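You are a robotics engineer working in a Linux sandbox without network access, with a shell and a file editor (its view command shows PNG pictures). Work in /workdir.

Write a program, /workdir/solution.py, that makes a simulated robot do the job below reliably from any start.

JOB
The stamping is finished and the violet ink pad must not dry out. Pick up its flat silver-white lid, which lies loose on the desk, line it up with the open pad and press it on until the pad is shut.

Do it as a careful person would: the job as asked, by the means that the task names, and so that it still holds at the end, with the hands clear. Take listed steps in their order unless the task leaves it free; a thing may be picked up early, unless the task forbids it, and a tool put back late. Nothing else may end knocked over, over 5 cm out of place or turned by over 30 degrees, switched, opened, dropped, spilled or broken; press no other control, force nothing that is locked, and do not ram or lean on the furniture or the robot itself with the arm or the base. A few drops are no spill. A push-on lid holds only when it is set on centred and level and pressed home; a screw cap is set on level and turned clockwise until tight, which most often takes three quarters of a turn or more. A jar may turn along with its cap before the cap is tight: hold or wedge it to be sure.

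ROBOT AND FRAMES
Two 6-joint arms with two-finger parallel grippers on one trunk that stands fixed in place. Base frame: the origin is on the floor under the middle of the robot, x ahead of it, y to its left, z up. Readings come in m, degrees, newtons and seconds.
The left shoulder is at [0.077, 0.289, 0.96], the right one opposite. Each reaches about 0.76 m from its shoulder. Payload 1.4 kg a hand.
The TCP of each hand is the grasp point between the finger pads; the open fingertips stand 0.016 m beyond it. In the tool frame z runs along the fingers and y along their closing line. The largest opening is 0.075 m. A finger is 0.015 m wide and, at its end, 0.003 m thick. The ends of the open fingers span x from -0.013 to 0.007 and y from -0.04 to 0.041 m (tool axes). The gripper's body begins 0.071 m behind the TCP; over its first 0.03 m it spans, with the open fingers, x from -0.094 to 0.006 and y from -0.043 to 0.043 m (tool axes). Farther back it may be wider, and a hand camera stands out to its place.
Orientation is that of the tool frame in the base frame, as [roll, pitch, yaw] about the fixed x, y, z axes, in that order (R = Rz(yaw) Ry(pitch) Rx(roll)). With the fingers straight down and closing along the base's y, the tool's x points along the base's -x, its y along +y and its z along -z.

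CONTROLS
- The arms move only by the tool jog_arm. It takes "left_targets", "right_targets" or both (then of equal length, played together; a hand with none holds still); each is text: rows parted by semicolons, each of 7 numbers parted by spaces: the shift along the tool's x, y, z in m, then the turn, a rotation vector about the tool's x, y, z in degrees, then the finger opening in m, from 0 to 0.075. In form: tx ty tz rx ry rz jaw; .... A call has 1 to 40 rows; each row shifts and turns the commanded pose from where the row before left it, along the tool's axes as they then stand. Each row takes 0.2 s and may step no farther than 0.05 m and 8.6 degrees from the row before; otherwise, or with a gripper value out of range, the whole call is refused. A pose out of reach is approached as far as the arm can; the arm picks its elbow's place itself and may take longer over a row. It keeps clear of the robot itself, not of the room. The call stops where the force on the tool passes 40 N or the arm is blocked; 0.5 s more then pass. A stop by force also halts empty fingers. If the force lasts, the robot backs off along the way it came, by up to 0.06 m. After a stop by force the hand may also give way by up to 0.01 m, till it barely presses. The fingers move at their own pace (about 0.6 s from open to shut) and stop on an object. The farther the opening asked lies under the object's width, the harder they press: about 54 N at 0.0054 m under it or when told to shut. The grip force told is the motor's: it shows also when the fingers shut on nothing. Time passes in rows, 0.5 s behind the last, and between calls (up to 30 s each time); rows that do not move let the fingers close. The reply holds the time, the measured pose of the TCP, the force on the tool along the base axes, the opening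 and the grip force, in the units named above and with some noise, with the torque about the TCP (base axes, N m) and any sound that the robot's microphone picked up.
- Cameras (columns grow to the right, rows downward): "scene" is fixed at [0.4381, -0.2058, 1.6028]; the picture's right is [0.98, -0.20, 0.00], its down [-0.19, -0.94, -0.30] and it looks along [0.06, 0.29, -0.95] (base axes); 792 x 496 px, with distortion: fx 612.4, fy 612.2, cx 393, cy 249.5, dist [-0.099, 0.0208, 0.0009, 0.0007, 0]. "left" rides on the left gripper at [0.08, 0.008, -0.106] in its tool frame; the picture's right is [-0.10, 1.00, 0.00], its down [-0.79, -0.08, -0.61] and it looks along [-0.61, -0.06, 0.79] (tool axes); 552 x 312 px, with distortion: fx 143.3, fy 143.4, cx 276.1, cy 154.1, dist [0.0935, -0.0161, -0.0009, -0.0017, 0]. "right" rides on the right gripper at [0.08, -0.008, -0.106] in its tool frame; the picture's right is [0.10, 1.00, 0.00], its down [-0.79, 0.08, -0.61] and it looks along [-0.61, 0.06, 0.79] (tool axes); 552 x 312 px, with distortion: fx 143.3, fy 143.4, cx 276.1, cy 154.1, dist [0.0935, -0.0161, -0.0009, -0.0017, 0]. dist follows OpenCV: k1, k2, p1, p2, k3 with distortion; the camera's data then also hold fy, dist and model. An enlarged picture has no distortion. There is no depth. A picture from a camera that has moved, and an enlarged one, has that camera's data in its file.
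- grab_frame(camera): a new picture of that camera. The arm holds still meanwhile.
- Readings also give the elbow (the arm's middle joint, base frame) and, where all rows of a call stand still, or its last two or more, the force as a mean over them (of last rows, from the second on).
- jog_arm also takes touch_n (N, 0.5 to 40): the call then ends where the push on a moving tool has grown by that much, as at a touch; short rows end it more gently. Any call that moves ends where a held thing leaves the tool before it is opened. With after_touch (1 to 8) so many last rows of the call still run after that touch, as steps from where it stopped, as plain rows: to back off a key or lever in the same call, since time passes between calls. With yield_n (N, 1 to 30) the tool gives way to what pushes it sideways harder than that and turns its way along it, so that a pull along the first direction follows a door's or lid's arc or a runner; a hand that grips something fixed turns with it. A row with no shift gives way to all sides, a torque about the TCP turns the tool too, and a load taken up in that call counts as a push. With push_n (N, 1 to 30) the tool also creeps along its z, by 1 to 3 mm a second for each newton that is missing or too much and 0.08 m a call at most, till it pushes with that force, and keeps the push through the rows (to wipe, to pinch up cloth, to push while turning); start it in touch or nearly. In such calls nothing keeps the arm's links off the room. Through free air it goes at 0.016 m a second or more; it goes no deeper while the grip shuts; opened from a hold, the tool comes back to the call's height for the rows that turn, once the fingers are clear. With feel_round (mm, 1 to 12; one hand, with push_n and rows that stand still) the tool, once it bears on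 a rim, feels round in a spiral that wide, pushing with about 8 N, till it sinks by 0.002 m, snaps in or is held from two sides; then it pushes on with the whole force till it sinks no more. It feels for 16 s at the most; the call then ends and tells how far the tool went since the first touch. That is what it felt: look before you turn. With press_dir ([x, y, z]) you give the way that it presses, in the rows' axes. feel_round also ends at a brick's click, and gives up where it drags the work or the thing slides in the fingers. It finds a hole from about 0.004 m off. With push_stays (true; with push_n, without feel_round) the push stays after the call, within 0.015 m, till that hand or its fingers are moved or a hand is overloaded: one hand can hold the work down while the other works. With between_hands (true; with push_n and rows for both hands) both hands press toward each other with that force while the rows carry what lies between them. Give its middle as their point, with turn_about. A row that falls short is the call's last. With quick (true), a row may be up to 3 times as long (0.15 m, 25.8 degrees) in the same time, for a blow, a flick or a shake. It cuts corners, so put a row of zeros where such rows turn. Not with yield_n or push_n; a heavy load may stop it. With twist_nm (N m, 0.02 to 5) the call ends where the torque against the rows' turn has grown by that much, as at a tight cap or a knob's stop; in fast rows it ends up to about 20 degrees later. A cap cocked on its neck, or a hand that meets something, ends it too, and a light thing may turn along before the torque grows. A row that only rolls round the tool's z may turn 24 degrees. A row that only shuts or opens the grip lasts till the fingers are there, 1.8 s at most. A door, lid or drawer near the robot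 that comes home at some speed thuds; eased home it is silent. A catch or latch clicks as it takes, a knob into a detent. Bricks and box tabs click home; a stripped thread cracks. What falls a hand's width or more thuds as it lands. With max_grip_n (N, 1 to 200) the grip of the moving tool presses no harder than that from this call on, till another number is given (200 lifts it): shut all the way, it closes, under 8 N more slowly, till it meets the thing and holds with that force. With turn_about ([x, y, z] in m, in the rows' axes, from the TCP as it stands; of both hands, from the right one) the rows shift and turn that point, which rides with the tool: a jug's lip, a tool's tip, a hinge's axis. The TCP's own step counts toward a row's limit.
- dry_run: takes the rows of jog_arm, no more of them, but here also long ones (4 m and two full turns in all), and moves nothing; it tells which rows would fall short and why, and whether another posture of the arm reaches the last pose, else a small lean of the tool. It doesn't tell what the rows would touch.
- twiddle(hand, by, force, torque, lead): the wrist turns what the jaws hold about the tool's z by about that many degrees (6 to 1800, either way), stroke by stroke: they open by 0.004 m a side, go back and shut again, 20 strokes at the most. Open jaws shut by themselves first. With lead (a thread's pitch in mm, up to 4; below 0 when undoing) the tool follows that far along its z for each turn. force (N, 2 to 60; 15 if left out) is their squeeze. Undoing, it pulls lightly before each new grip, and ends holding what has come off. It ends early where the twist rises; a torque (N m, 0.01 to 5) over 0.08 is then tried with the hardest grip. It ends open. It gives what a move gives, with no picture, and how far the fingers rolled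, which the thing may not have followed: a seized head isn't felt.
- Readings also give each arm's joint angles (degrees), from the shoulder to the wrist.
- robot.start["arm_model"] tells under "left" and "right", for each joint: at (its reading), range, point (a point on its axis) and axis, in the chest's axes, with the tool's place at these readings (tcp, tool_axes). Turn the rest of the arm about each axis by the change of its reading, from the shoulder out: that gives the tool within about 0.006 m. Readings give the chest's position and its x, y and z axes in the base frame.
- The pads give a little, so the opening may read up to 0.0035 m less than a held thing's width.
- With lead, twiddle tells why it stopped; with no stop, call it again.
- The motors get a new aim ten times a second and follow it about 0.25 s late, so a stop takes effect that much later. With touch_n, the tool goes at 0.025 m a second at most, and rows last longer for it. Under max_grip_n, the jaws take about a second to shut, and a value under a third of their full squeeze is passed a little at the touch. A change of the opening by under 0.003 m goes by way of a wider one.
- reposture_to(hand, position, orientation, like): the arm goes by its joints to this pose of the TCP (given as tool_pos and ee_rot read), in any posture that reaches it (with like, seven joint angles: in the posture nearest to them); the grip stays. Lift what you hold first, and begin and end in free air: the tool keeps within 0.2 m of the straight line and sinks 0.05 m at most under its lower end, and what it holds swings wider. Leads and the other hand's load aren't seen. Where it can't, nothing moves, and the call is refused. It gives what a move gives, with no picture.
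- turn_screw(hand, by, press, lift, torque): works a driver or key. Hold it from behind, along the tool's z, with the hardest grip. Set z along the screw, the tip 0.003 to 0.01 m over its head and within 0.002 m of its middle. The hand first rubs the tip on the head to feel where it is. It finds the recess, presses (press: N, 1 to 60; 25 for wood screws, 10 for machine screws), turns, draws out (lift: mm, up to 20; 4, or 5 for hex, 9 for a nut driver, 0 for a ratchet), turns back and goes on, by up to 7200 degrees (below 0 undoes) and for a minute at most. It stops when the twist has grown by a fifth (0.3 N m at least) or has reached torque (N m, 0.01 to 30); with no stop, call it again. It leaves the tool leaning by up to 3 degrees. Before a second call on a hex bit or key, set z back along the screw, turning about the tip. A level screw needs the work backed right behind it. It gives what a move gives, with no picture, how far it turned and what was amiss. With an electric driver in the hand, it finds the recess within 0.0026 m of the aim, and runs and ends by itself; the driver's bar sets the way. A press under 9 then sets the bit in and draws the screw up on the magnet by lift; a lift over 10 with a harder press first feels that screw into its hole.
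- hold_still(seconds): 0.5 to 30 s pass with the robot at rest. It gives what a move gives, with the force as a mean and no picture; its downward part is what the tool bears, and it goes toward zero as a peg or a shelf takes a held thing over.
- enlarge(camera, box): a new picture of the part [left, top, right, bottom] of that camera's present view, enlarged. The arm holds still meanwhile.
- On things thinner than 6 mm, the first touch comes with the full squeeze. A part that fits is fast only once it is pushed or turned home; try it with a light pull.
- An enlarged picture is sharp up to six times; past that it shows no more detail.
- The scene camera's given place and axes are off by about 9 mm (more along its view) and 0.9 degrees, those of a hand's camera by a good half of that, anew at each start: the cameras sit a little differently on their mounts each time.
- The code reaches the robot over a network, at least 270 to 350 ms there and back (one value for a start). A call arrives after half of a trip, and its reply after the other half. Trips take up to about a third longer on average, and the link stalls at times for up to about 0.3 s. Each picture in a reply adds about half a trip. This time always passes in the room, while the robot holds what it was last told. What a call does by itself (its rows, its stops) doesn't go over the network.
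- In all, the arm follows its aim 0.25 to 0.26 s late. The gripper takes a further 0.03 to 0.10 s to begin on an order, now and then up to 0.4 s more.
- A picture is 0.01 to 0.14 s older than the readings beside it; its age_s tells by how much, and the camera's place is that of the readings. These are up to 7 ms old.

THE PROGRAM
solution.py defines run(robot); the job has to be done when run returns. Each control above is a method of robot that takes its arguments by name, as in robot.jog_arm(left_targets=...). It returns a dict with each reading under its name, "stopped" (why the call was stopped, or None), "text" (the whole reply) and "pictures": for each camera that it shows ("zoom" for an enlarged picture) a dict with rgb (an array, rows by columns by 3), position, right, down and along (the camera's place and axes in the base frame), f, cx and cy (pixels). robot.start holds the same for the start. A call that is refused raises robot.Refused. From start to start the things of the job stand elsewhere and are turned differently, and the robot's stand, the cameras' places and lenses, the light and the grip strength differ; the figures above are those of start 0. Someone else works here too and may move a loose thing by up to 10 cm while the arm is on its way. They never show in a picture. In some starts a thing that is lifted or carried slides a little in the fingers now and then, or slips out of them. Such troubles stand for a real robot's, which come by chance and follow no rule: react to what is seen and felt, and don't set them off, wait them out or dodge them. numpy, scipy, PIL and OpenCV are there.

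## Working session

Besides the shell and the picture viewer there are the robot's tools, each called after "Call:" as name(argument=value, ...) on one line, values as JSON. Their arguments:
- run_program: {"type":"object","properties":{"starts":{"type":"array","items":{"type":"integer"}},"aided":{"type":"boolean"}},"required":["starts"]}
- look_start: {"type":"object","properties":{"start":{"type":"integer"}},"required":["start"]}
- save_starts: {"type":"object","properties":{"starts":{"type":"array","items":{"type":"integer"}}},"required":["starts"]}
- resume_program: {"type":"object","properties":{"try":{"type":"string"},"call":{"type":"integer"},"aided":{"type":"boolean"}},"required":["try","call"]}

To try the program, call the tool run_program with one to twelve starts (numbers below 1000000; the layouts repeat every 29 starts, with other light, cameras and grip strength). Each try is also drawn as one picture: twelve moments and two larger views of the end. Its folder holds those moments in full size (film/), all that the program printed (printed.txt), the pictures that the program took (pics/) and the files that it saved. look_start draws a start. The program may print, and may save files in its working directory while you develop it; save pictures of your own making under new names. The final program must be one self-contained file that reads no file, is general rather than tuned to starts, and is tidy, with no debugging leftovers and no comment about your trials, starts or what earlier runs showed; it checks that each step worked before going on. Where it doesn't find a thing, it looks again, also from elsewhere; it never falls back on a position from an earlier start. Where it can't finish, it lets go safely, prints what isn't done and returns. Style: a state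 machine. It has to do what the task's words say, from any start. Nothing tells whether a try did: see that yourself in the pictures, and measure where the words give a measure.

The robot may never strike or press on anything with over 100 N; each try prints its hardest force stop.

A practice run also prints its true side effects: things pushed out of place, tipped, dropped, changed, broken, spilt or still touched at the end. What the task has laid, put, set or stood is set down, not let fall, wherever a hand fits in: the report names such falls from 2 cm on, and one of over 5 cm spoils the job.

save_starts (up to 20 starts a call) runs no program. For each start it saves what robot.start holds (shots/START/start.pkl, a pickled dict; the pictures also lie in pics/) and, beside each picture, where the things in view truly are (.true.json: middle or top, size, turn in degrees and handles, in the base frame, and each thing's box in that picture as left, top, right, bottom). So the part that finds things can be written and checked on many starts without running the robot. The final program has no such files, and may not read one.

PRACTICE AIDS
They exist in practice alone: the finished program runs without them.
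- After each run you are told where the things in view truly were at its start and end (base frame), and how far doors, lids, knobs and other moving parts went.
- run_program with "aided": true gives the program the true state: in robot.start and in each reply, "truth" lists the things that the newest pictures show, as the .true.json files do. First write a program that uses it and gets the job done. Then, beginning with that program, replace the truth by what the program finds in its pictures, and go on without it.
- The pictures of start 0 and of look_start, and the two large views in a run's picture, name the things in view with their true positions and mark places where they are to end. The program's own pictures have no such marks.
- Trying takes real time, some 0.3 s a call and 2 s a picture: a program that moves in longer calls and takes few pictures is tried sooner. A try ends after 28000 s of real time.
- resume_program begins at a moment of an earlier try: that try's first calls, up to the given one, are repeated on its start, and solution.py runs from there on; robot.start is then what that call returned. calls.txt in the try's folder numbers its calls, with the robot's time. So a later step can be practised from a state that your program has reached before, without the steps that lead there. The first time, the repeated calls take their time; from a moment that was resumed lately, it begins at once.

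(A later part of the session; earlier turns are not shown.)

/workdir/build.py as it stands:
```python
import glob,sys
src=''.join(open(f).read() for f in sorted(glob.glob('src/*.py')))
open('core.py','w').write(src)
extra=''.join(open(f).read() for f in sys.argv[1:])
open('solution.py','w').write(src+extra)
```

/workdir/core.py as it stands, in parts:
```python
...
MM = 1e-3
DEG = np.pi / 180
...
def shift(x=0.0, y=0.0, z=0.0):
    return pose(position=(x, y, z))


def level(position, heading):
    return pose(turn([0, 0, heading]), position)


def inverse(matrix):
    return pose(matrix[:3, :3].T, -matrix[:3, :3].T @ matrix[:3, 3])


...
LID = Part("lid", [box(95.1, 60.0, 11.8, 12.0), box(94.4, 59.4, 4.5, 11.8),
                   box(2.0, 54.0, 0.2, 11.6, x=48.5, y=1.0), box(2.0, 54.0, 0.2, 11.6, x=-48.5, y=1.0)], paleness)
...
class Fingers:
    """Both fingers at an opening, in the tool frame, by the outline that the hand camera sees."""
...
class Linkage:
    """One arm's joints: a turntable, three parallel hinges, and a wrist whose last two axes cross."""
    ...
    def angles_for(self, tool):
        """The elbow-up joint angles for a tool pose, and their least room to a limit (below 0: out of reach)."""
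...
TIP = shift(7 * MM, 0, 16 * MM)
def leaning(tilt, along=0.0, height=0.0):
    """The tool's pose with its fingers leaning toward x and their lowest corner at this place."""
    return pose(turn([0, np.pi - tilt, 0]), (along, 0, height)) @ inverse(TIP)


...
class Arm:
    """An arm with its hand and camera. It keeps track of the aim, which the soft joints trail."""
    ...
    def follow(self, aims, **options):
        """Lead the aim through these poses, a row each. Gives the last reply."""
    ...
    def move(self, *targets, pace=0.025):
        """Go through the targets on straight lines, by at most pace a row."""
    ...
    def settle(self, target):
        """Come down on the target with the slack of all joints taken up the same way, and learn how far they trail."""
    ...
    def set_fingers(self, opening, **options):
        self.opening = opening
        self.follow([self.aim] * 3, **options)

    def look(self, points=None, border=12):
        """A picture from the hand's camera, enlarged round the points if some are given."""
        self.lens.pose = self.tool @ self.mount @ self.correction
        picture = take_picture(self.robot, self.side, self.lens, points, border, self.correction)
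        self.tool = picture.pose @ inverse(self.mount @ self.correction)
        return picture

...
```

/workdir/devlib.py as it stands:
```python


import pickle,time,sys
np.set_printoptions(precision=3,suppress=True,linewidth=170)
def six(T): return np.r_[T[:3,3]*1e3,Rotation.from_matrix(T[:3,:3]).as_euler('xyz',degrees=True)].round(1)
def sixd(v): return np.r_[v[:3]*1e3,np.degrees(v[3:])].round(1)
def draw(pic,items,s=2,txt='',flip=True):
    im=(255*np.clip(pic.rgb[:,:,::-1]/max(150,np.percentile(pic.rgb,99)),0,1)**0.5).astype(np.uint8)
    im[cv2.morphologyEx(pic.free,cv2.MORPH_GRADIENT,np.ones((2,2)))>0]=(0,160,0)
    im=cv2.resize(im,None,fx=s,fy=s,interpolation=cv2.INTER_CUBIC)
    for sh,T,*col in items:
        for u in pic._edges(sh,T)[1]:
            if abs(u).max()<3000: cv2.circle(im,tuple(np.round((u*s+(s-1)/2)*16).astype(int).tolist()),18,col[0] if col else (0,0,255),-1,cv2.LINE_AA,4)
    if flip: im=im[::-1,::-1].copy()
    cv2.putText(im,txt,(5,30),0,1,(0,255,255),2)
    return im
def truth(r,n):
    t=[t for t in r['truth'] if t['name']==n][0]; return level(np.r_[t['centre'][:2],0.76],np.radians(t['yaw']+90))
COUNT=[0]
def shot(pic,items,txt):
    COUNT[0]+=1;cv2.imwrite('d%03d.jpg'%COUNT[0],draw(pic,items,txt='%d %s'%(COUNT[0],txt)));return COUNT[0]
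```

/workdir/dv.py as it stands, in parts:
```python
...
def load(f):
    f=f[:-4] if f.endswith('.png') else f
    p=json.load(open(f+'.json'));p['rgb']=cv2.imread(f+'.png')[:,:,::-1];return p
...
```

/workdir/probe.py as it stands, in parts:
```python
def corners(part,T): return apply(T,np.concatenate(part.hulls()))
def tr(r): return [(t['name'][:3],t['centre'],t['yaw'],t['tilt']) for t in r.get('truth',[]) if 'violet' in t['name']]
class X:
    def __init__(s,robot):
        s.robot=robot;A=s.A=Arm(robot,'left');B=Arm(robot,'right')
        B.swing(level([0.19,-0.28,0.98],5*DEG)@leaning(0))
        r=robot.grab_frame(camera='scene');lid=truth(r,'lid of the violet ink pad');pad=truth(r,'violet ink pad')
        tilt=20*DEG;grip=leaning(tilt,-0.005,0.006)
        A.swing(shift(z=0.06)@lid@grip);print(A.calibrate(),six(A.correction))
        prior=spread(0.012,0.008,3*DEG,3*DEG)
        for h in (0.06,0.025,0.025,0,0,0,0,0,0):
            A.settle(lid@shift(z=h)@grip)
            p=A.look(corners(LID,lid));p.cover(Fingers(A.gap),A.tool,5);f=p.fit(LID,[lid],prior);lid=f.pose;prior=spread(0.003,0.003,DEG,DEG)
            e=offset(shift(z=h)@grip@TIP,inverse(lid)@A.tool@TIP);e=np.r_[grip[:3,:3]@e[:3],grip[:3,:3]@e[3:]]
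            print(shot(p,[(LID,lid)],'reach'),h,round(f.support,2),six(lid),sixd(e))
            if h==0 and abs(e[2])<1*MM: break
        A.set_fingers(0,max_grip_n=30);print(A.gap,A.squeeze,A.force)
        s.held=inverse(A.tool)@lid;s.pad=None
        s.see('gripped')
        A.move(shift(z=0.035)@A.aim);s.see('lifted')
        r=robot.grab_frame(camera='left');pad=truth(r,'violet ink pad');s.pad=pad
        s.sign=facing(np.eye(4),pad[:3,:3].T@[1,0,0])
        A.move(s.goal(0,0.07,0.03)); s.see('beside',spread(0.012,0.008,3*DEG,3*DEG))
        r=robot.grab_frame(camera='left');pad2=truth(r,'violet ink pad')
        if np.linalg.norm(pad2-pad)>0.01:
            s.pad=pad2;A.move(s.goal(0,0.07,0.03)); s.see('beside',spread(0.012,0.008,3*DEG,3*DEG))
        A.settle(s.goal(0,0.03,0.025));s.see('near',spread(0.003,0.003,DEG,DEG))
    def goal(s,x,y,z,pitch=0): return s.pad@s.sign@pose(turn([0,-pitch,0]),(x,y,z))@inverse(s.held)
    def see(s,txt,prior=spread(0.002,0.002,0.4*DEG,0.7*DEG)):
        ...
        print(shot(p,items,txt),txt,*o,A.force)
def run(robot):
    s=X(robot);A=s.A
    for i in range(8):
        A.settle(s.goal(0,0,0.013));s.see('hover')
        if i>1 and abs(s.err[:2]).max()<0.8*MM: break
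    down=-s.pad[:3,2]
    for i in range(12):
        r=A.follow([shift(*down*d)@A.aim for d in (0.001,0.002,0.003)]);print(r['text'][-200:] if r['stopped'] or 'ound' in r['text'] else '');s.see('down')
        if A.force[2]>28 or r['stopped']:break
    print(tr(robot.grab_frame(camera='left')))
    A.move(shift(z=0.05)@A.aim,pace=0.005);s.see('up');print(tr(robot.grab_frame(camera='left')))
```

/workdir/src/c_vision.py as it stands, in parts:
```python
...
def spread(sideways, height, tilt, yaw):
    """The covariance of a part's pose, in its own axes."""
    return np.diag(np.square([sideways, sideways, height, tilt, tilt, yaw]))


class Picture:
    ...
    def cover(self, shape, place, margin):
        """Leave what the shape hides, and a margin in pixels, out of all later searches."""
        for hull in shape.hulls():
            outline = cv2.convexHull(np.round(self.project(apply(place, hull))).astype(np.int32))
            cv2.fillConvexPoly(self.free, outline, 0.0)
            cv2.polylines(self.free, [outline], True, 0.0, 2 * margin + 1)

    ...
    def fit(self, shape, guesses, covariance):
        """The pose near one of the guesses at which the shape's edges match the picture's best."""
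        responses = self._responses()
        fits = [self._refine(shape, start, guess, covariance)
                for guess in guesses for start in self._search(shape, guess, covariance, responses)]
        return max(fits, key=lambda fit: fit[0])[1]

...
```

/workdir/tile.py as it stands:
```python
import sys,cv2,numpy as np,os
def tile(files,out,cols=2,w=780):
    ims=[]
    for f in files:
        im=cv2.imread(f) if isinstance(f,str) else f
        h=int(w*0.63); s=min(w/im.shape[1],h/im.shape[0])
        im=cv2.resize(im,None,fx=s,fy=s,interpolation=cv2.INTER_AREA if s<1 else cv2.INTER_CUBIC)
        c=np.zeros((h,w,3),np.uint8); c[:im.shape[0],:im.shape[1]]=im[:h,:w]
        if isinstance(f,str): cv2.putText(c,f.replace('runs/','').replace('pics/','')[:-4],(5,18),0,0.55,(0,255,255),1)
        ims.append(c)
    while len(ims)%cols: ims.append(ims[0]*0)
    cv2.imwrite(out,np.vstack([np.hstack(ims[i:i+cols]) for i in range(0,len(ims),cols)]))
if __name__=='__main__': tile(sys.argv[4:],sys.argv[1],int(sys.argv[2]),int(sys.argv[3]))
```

```bash
cd /workdir && head -18 runs/009_start39/printed.txt; echo; head -13 runs/009_start8/printed.txt; python3 tile.py mine/a.png 3 660 runs/009_start39/d0{05,07,08,09,10,11}.jpg runs/009_start8/d0{08,09,12,14,18,24}.jpg
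```

```text
True [ 1.5 -3.8  1.2  0.  -0.   0.1]
1 0.06 0.9 [482.5  83.4 758.    2.1  -0.7  -2. ] [-1.4 -1.9  8.1 -2.1  0.3  2.1]
2 0.025 0.83 [482.2  81.8 757.8   2.   -0.3  -2.1] [ 1.7 -0.2  3.9 -0.2 -0.9  0. ]
3 0.025 0.83 [482.2  81.6 757.9   1.9  -0.2  -2.2] [ 0.9 -0.5  0.8  0.1 -0.  -0. ]
4 0 0.8 [481.2  80.5 758.3   1.8  -0.1  -2.3] [ 1.6  3.4  1.1  0.  -0.1  0.3]
5 0 0.81 [480.9  80.8 758.5   1.9  -0.2  -2.5] [-0.2 -1.6  0.6  0.1  0.   0.3]
0.0588 26.9 [-0.3 -0.6  0.6]
6 gripped held [  -7.1    0.2    2.9 -179.9   19.9  179.9] 0.82 [-0.3 -0.6  0.6]
7 lifted held [ -7.2   0.2   3.  180.   19.9 179.9] 0.82 [-0.2 -0.5 -3.2]
8 beside held [  -7.2    0.3    2.9 -180.    19.9  179.9] 0.84 pad [532.1 -35.1 756.7   2.2  -1.3   3.5] 0.79 120 ERR [ 0.7 75.  34.9 -2.5  1.5  1.1] [-11.5   8.8  -0.3]
9 near held [  -7.3    0.2    3.1 -180.    19.2  179.9] 0.82 pad [536.2 -34.4 759.2   2.2  -1.    3.7] 0.73 72 ERR [-7.1 30.4 12.7  0.3 -0.  -0.3] [ 1.  -0.8  0.4]
10 hover held [  -7.3    0.2    3.1 -180.    19.2  179.9] 0.82 pad [536.5 -34.1 759.4   2.2  -1.    3.6] 0.68 26 ERR [-16.7  13.6  13.    0.2   0.1   0. ] [-2.8  1.   2.4]
11 hover held [  -7.4    0.2    3.2 -180.    18.1  179.9] 0.83 pad [536.9 -34.4 759.9   2.2  -1.1   3.5] 0.69 26 ERR [-15.5  12.8  11.5  -0.4  -1.   -0.1] [ 1.5 -2.2  0.8]
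12 hover held [  -7.6    0.1    3.1 -179.8   15.9  179.7] 0.85 pad [537.  -34.7 760.4   2.2  -1.    3.5] 0.66 32 ERR [-20.9  19.2  11.1   0.7  -2.    0. ] [ 3.4 -3.4  0.7]
13 hover held [ -7.8   0.2   3.7 180.   15.  179.8] 0.83 pad [537.3 -35.1 761.    2.2  -1.    3.5] 0.64 33 ERR [-27.6  22.6  10.5   0.1  -0.3  -0.3] [-1.3  0.6  3. ]
14 hover held [ -7.8   0.2   3.6 179.9  15.  179.8] 0.83 pad [536.9 -34.8 760.4   2.2  -1.    3.4] 0.64 36 ERR [-30.3  25.3  11.6   0.5   0.5   0.1] [-4.7  2.3  3.8]
15 hover held [ -8.    0.2   3.9 179.8  13.6 179.8] 0.83 pad [537.7 -35.6 761.4   2.2  -1.    3.4] 0.64 37 ERR [-29.8  25.3   9.3   0.4  -1.2   0.1] [ 0.8 -2.2  3.8]
16 hover held [ -8.1   0.3   3.9 179.8  13.1 179.9] 0.83 pad [536.9 -35.5 759.7   2.1  -0.9   3.5] 0.76 55 ERR [-34.9  29.3  11.8   0.3   0.2   0.1] [-2.8  1.3  3.4]

True [  1.1   0.6 -11.8  -0.   -0.   -0.1]
1 0.06 0.9 [482.   76.2 760.   -0.5  -1.   -1.7] [1.5 1.8 8.5 0.4 0.2 1.9]
2 0.025 0.84 [480.9  76.3 760.9  -0.5  -0.9  -1.7] [ 0.8 -1.1  1.9 -0.1 -0.5 -0.1]
3 0.025 0.84 [481.4  76.  759.8  -0.8  -0.6  -1.9] [-0.  -1.4  1.5 -0.  -0.6  0.1]
4 0 0.8 [480.8  75.9 760.2  -0.8  -0.6  -2. ] [-1.9 -0.2  0.2  0.   0.3 -0.1]
0.0588 27.3 [-1.8  1.5  1.4]
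5 gripped held [  -7.4    0.     3.7 -180.    19.7 -179.8] 0.82 [-1.8  1.5  1.4]
6 lifted held [  -7.5    0.     3.7  180.    19.7 -179.8] 0.82 [-1.3 -0.3 -2.2]
7 beside held [  -7.6    0.1    3.8  179.9   19.6 -179.8] 0.85 pad [410.2 -56.  761.6  -0.5   2.3 148.8] 0.76 186 ERR [-3.8 78.  29.4 -0.4  2.3  1.6] [ 1.5 -1.1 -0.7]
8 near held [  -7.5    0.1    3.6 -179.9   19.4 -179.8] 0.85 pad [412.7 -54.1 762.8  -0.4   2.2 148.9] 0.74 104 ERR [-2.6 27.3 26.2  0.5 -0.4 -0. ] [-1.1 -0.2  0.9]
9 hover held [  -7.4    0.1    3.6  179.9   19.6 -179.8] 0.78 pad [413.2 -53.9 763.5  -0.3   2.2 149.1] 0.89 28 ERR [-0.3 -2.  12.1 -0.1  0.1 -0.3] [-0.4  0.2  3.1]
10 hover held [  -7.5    0.1    3.7  179.8   19.6 -179.8] 0.77 pad [412.3 -53.6 763.   -0.4   2.2 148.9] 0.71 38 ERR [ 1.1 -1.8 15.  -0.2 -0.2  0.1] [-0.6  0.   2. ]
11 hover held [  -7.4    0.1    3.6  179.8   19.6 -179.8] 0.79 pad [412.3 -53.5 762.9  -0.4   2.2 149. ] 0.9 27 ERR [-1.6 -0.2 13.2  0.1 -0.   0.1] [-1.4  0.9  2.1]
```

View /workdir/mine/a.png

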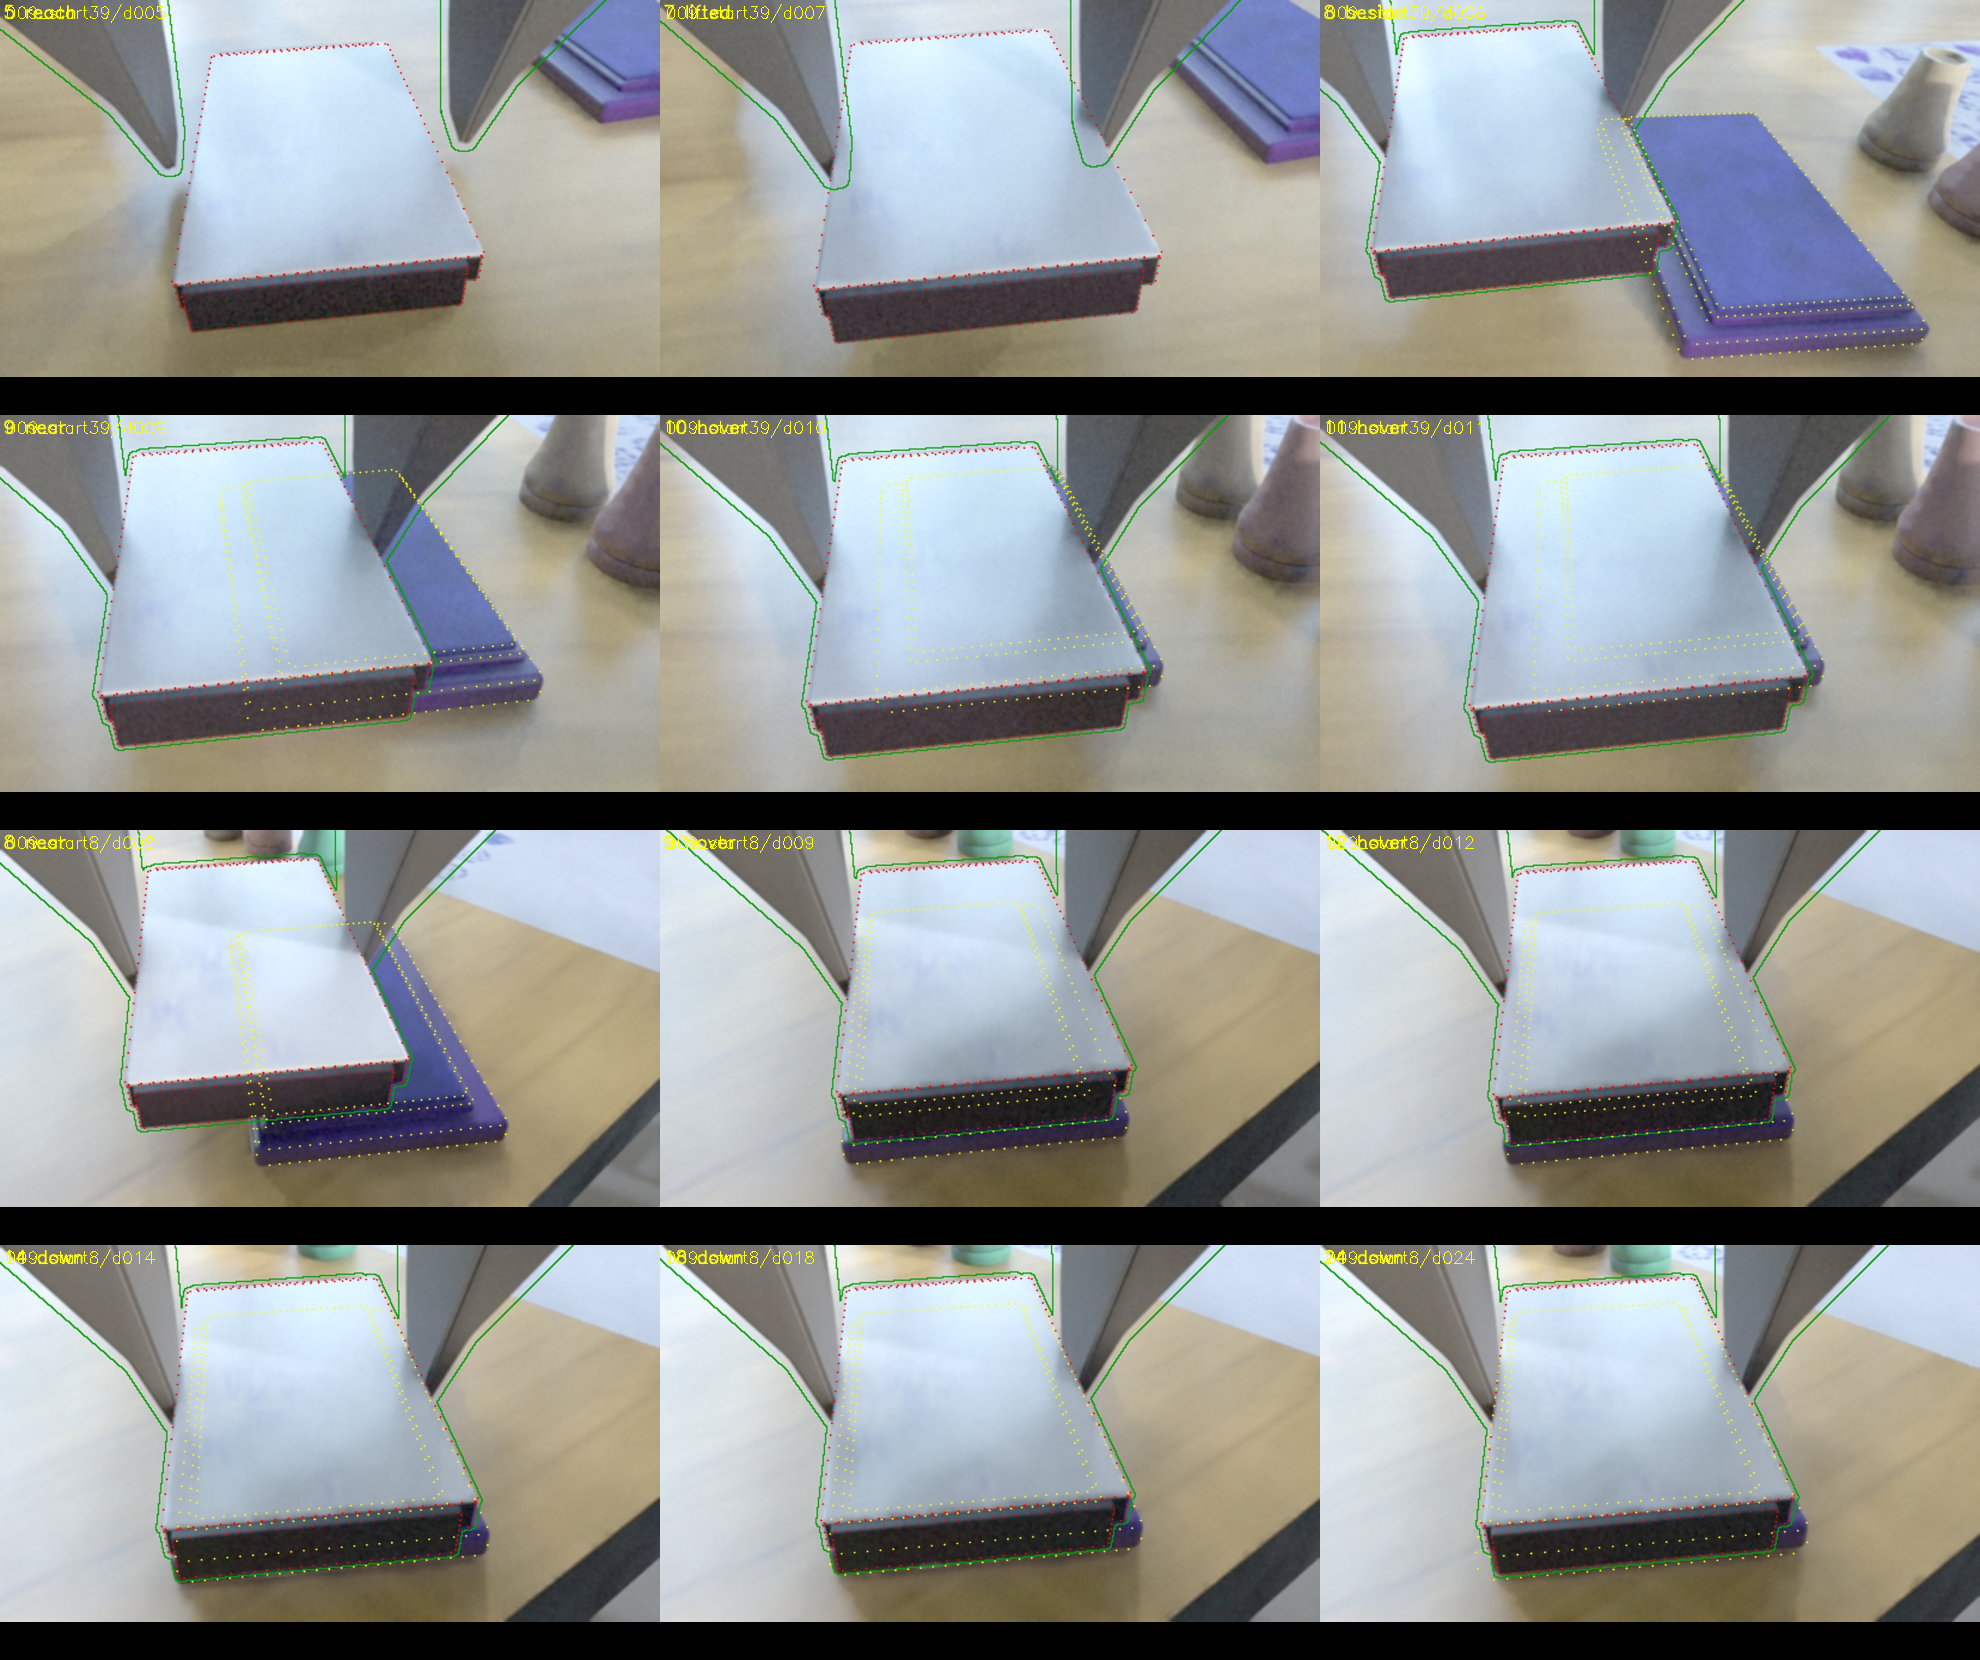

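```bash
cd /workdir && cut -c1-330 runs/009_start8/calls.txt | sed -n '10,18p'; python3 - <<'E'
from dv import *
st=pickle.load(open('shots/39/start.pkl','rb'));L=Linkage(st,'left')
for t in (20,25,30,35): 
    for z in (0.004,0.04): print(t,z,L.angles_for(level([0.536,-0.034,0.76+z],4*DEG)@leaning(t*DEG,-0.007,0.003))[1]/DEG)
print(L.limits/DEG)
E
```

```text
10 15.9 s enlarge
11 19.1 s jog_arm
12 19.5 s enlarge
13 22.0 s jog_arm
14 22.4 s enlarge
15 24.2 s jog_arm
16 24.5 s enlarge
17 25.4 s grab_frame
18 27.4 s jog_arm
20 0.004 -18.005483696334366
20 0.04 -20.642950797092773
25 0.004 2.2048110531114955
25 0.04 -12.77959104387429
30 0.004 20.794152513635275
30 0.04 16.112915941419473
35 0.004 32.03058438580553
35 0.04 28.829444778455365
[[-148.  173.]
 [ -88.  118.]
 [   2.  175.]
 [ -88.   88.]
 [   2.  178.]
 [-118.  118.]]
```

```bash
cd /workdir && cat >> devlib.py <<'E'
LOG=[]
_follow=Arm.follow
def _logged(self,aims,**options):
    before=self.aim
    r=_follow(self,aims,**options)
    LOG.append(dict(side=self.side,before=before,aims=aims,opening=self.opening,options=options,tool=self.tool,reply={a:b for a,b in r.items() if a!='pictures'},shot=COUNT[0]))
    if r['stopped'] or 'ound' in r['text'] or 'click' in r['text']: print('  TEXT',' | '.join(l for l in r['text'].split('\n') if not l.startswith(('left_','right_','chest'))))
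    return r
Arm.follow=_logged
def savelog(robot): pickle.dump(({a:b for a,b in robot.start.items() if a!='pictures'},LOG),open('log.pkl','wb'))
E
python3 - <<'E'
s=open('/workdir/probe.py').read()
s=s[:s.index('def run(robot)')].replace("tilt=20*DEG","tilt=s.tilt=(20 if pad[0,3]<0.5 else 30)*DEG")
s+='''def run(robot):
    s=X(robot);A=s.A
    for i in range(8):
        A.settle(s.goal(0,0,0.013));s.see('hover')
        if i>1 and abs(s.err[:2]).max()<0.8*MM: break
    down=-s.pad[:3,2]
    for i in range(5):
        r=A.follow([shift(*down*d)@A.aim for d in (0.001,0.002,0.003)]);s.see('down')
    print(tr(robot.grab_frame(camera='left')))
    A.set_fingers(0.07);s.see('open');lid=A.tool@s.held
    print(tr(robot.grab_frame(camera='left')))
    A.move(shift(z=0.05)@A.aim,pace=0.01)
    def view(txt):
        p=A.look(corners(LID,lid),14);p.cover(Fingers(A.gap),A.tool,5);f=p.fit(LID,[lid],spread(0.003,0.003,DEG,DEG))
        print(shot(p,[(LID,f.pose)],txt),txt,six(f.pose),round(f.support,2),'tip',six(inverse(f.pose)@A.tool@TIP),A.force,tr(robot.grab_frame(camera='left')));return f.pose
    lid=view('after');A.set_fingers(0.0)
    for i in range(2): A.settle(lid@leaning(s.tilt,0,0.016));lid=view('over')
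    for i in range(20):
        r=A.follow([shift(*down*d)@A.aim for d in (0.002,0.004,0.006)]);lid=view('press')
        if r['stopped'] or A.force[2]>30:break
    print(r['text'])
    A.move(shift(z=0.06)@A.tool,pace=0.01);view('end')
    savelog(robot)
'''
open('/workdir/probe.py','w').write(s)
E
python3 build.py devlib.py probe.py
```

```text
(no output)
```

Call:
run_program(starts=[39,8], aided=true)

```text
start 39: the program ran to its end; ended at 141 s after 116 calls; force stops 0; side effects: violet pad was pushed out of place; picture: runs/010_start39/film.png
truly, at the start (base frame, m): violet ink pad middle [0.535, -0.032, 0.766], turned -85.0 degrees; lid of the violet ink pad middle [0.48, 0.08, 0.766], turned -90.0 degrees; teal smile stamp middle [0.503, -0.123, 0.782], turned -90.0 degrees; cover of the teal stamp middle [0.503, -0.123, 0.763], turned -90.0 degrees; pink wink stamp middle [0.538, -0.115, 0.782], turned -50.0 degrees; cover of the pink stamp middle [0.538, -0.115, 0.763], turned -50.0 degrees; cream heart stamp middle [0.571, -0.109, 0.782], turned -100.0 degrees; cover of the cream stamp middle [0.571, -0.109, 0.763], turned -100.0 degrees; half stamped sheet middle [0.523, -0.241, 0.76], its own corners [[0.363, -0.155, 0.76], [0.389, -0.364, 0.76], [0.684, -0.327, 0.76], [0.658, -0.119, 0.761]], 100% lying open
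truly, at the end (base frame, m): violet ink pad middle [0.599, -0.068, 0.766], turned -84.0 degrees; lid of the violet ink pad middle [0.599, -0.07, 0.771], turned -84.0 degrees; cream heart stamp middle [0.574, -0.116, 0.782], turned -106.0 degrees; cover of the cream stamp middle [0.574, -0.116, 0.763], turned -106.0 degrees; pink wink stamp middle [0.538, -0.115, 0.782], turned -50.0 degrees; cover of the pink stamp middle [0.538, -0.115, 0.763], turned -50.0 degrees; teal smile stamp middle [0.503, -0.123, 0.782], turned -90.0 degrees; cover of the teal stamp middle [0.503, -0.123, 0.763], turned -90.0 degrees; half stamped sheet middle [0.523, -0.241, 0.76], its own corners [[0.363, -0.155, 0.76], [0.389, -0.364, 0.76], [0.684, -0.328, 0.76], [0.658, -0.119, 0.761]], 100% lying open
3  -0.7   3.8] 0.73 tip [   1.4   -0.2   13.2 -170.4   39.4 -174.4] [-6.   3.4 13.1] [('vio', [0.58, -0.057, 0.766], -84.0, 0), ('lid', [0.58, -0.059, 0.771], -85.0, 0)]
37 press [582.  -61.5 761.6   2.4  -0.7   4. ] 0.73 tip [   1.3   -0.3   13.2 -169.6   39.9 -174.1] [-9.5  6.8 16.7] [('vio', [0.583, -0.058, 0.766], -84.0, 0), ('lid', [0.583, -0.061, 0.771], -85.0, 0)]
38 press [585.1 -63.2 761.6   2.6  -0.5   4.5] 0.76 tip [   2.1   -0.9   12.8 -168.4   40.9 -173.6] [-6.8  4.1 14.9] [('vio', [0.587, -0.061, 0.766], -84.0, 0), ('lid', [0.587, -0.063, 0.771], -85.0, 0)]
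39 press [591.2 -66.7 761.4   2.6  -0.6   4.7] 0.77 tip [   2.    -0.9   12.8 -166.9   41.9 -172.7] [-5.5  2.5 15. ] [('vio', [0.593, -0.064, 0.766], -84.0, 0), ('lid', [0.593, -0.067, 0.771], -84.0, 0)]
40 press [594.2 -68.8 761.2   2.6  -0.6   4.7] 0.77 tip [   1.9   -0.8   12.9 -166.4   42.3 -172.2] [-5.6  3.6 16.5] [('vio', [0.596, -0.066, 0.766], -84.0, 0), ('lid', [0.596, -0.068, 0.771], -84.0, 0)]
  TEXT time: 136.1 | left joints allow a turn about the tool's z of: [30.0, -80.0] | stops so far: 1 | stopped in row 3 (left hand): the arm was blocked (hand on something outside); the commanded pose is now the measured one
41 press [599.9 -72.4 766.2   2.2  -1.1   4.9] 0.77 tip [  16.4  -10.6   13.5 -159.9   46.2 -166.9] [ 5.7 -4.8  0. ] [('vio', [0.599, -0.068, 0.766], -84.0, 0), ('lid', [0.599, -0.07, 0.771], -84.0, 0)]
time: 136.1
left_tool_pos: [0.6096, -0.0794, 0.795]
left_ee_rot: [-162.9, 47.8, -164.0]
left_force: [5.7, -4.8, 0.0]
left_moment: [-0.08, -0.08, 0.0]
left_finger_gap: 0.0
left_grip_force: 42.7
left_joint angles: [38.3, 74.4, 0.0, 39.6, 20.5, 113.7, 36.6]
left_elbow: [0.2751, 0.13, 1.0309]
right_tool_pos: [0.1965, -0.2801, 0.997]
right_ee_rot: [-179.8, 0.3, -175.3]
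right_force: [0.3, -0.6, 0.2]
right_moment: [-0.01, -0.02, 0.0]
right_finger_gap: 0.075
right_grip_force: 0.0
right_joint angles: [7.7, -19.9, 0.0, 117.0, 82.6, 90.2, 3.0]
right_elbow: [-0.0089, -0.309, 1.208]
left joints allow a turn about the tool's z of: [30.0, -80.0]
chest position: [-0.0, 0.0002, 0.96]
chest axes: [[1.0, 0.0001, 0.0], [-0.0001, 1.0, 0.0], [0.0, 0.0, 1.0]]
stops so far: 1
stopped in row 3 (left hand): the arm was blocked (hand on something outside); the commanded pose is now the measured one
42 end [601.5 -70.3 766.3   2.1  -0.9   4.7] 0.79 tip [   7.8   -3.6   58.  -164.6   44.  -170.3] [ 6.8 -6.1 -1.1] [('vio', [0.599, -0.068, 0.766], -84.0, 0), ('lid', [0.599, -0.07, 0.771], -84.0, 0)]

start 8: the program ran to its end; ended at 143 s after 115 calls; force stops 0; side effects: violet pad was pushed out of place; picture: runs/010_start8/film.png
truly, at the start (base frame, m): violet ink pad middle [0.413, -0.049, 0.766], turned 60.0 degrees; lid of the violet ink pad middle [0.48, 0.08, 0.766], turned -90.0 degrees; teal smile stamp middle [0.503, -0.123, 0.782], turned -90.0 degrees; cover of the teal stamp middle [0.503, -0.123, 0.763], turned -90.0 degrees; pink wink stamp middle [0.538, -0.115, 0.782], turned -50.0 degrees; cover of the pink stamp middle [0.538, -0.115, 0.763], turned -50.0 degrees; cream heart stamp middle [0.571, -0.109, 0.782], turned -100.0 degrees; half stamped sheet middle [0.523, -0.241, 0.76], its own corners [[0.363, -0.155, 0.76], [0.389, -0.364, 0.76], [0.684, -0.327, 0.76], [0.658, -0.119, 0.761]], 100% lying open; cover of the cream stamp middle [0.571, -0.109, 0.763], turned -100.0 degrees
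truly, at the end (base frame, m): violet ink pad middle [0.465, -0.101, 0.766], turned 61.0 degrees; lid of the violet ink pad middle [0.468, -0.102, 0.773], turned -120.0 degrees; teal smile stamp middle [0.538, -0.151, 0.782], turned -87.0 degrees; pink wink stamp middle [0.552, -0.127, 0.782], turned -39.0 degrees; cover of the teal stamp middle [0.538, -0.151, 0.763], turned -87.0 degrees; cover of the pink stamp middle [0.552, -0.127, 0.763], turned -39.0 degrees; cream heart stamp middle [0.572, -0.109, 0.782], turned -98.0 degrees; cover of the cream stamp middle [0.572, -0.109, 0.763], turned -98.0 degrees; half stamped sheet middle [0.536, -0.271, 0.76], its own corners [[0.382, -0.173, 0.76], [0.392, -0.383, 0.76], [0.689, -0.369, 0.76], [0.679, -0.159, 0.761]], 100% lying open
.075, 0.766], 61.0, 0), ('lid', [0.443, -0.077, 0.773], -120.0, 3)]
34 press [451.1 -94.1 766.    2.    1.7 -31.8] 0.81 tip [   1.     0.4   13.3 -177.1   30.3 -177.8] [-5.   5.4 21.6] [('vio', [0.451, -0.087, 0.766], 61.0, 0), ('lid', [0.454, -0.088, 0.773], -120.0, 3)]
35 press [ 458.9 -102.1  767.5    2.1    2.   -31.7] 0.69 tip [   2.6   -0.4   12.2 -176.2   33.  -177.2] [-3.8  3.2 22. ] [('vio', [0.46, -0.096, 0.766], 61.0, 0), ('lid', [0.464, -0.098, 0.773], -120.0, 3)]
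36 press [ 460.6 -103.8  765.7    2.2    1.7  -31.6] 0.77 tip [   0.6    0.4   13.4 -176.2   32.6 -177.3] [-7.4  7.1 22.4] [('vio', [0.46, -0.096, 0.766], 61.0, 0), ('lid', [0.464, -0.098, 0.773], -120.0, 3)]
37 press [ 469.3 -112.5  766.8    2.2    2.1  -31.6] 0.66 tip [   2.8   -0.5   12.1 -175.1   35.9 -176.5] [-3.4  3.5 21.8] [('vio', [0.471, -0.106, 0.766], 61.0, 0), ('lid', [0.475, -0.108, 0.773], -120.0, 3)]
38 press [ 471.2 -115.1  765.2    2.2    1.7  -31.6] 0.78 tip [   0.5    0.5   13.4 -175.2   35.5 -176.7] [-6.7  6.6 24. ] [('vio', [0.472, -0.107, 0.766], 61.0, 0), ('lid', [0.475, -0.109, 0.773], -120.0, 3)]
39 press [ 480.3 -124.1  765.4    2.3    1.8  -31.5] 0.75 tip [   0.7    0.5   13.2 -174.1   38.1 -176. ] [-6.   5.2 23.1] [('vio', [0.482, -0.116, 0.766], 61.0, 0), ('lid', [0.485, -0.118, 0.773], -120.0, 3)]
40 press [ 480.8 -124.2  764.8    2.4    1.6  -31.3] 0.75 tip [   0.3    0.5   13.3 -174.1   38.  -176.1] [-4.7  3.8 25.1] [('vio', [0.482, -0.116, 0.766], 61.0, 0), ('lid', [0.485, -0.118, 0.772], -120.0, 3)]
time: 134.7
left_tool_pos: [0.4797, -0.1218, 0.7949]
left_ee_rot: [-177.1, 36.4, 150.7]
left_force: [-4.7, 3.8, 25.1]
left_moment: [0.07, 0.05, -0.02]
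left_finger_gap: 0.0
left_grip_force: 24.2
left_joint angles: [46.2, 60.0, 0.0, 61.7, 22.4, 97.1, 13.6]
left_elbow: [0.2318, 0.1211, 1.092]
right_tool_pos: [0.1946, -0.2786, 0.9959]
right_ee_rot: [-179.9, -0.5, -175.3]
right_force: [0.5, -0.2, 0.0]
right_moment: [0.02, 0.02, 0.01]
right_finger_gap: 0.075
right_grip_force: 0.1
right_joint angles: [8.1, -19.6, 0.0, 117.2, 82.9, 90.1, 3.3]
right_elbow: [-0.008, -0.31, 1.2089]
left joints allow a turn about the tool's z of: [130.0, -100.0]
chest position: [-0.0006, 0.0003, 0.9599]
chest axes: [[1.0, 0.0, 0.0005], [0.0, 1.0, -0.0002], [-0.0005, 0.0002, 1.0]]
41 end [ 472.3 -115.   766.5    3.1   -1.3  -30.9] 0.59 tip [  13.4   -0.5   65.  -173.9   34.3 -176.5] [ 7.3 -6.8 -1.4] [('vio', [0.465, -0.101, 0.766], 61.0, 0), ('lid', [0.468, -0.102, 0.773], -120.0, 4)]
```

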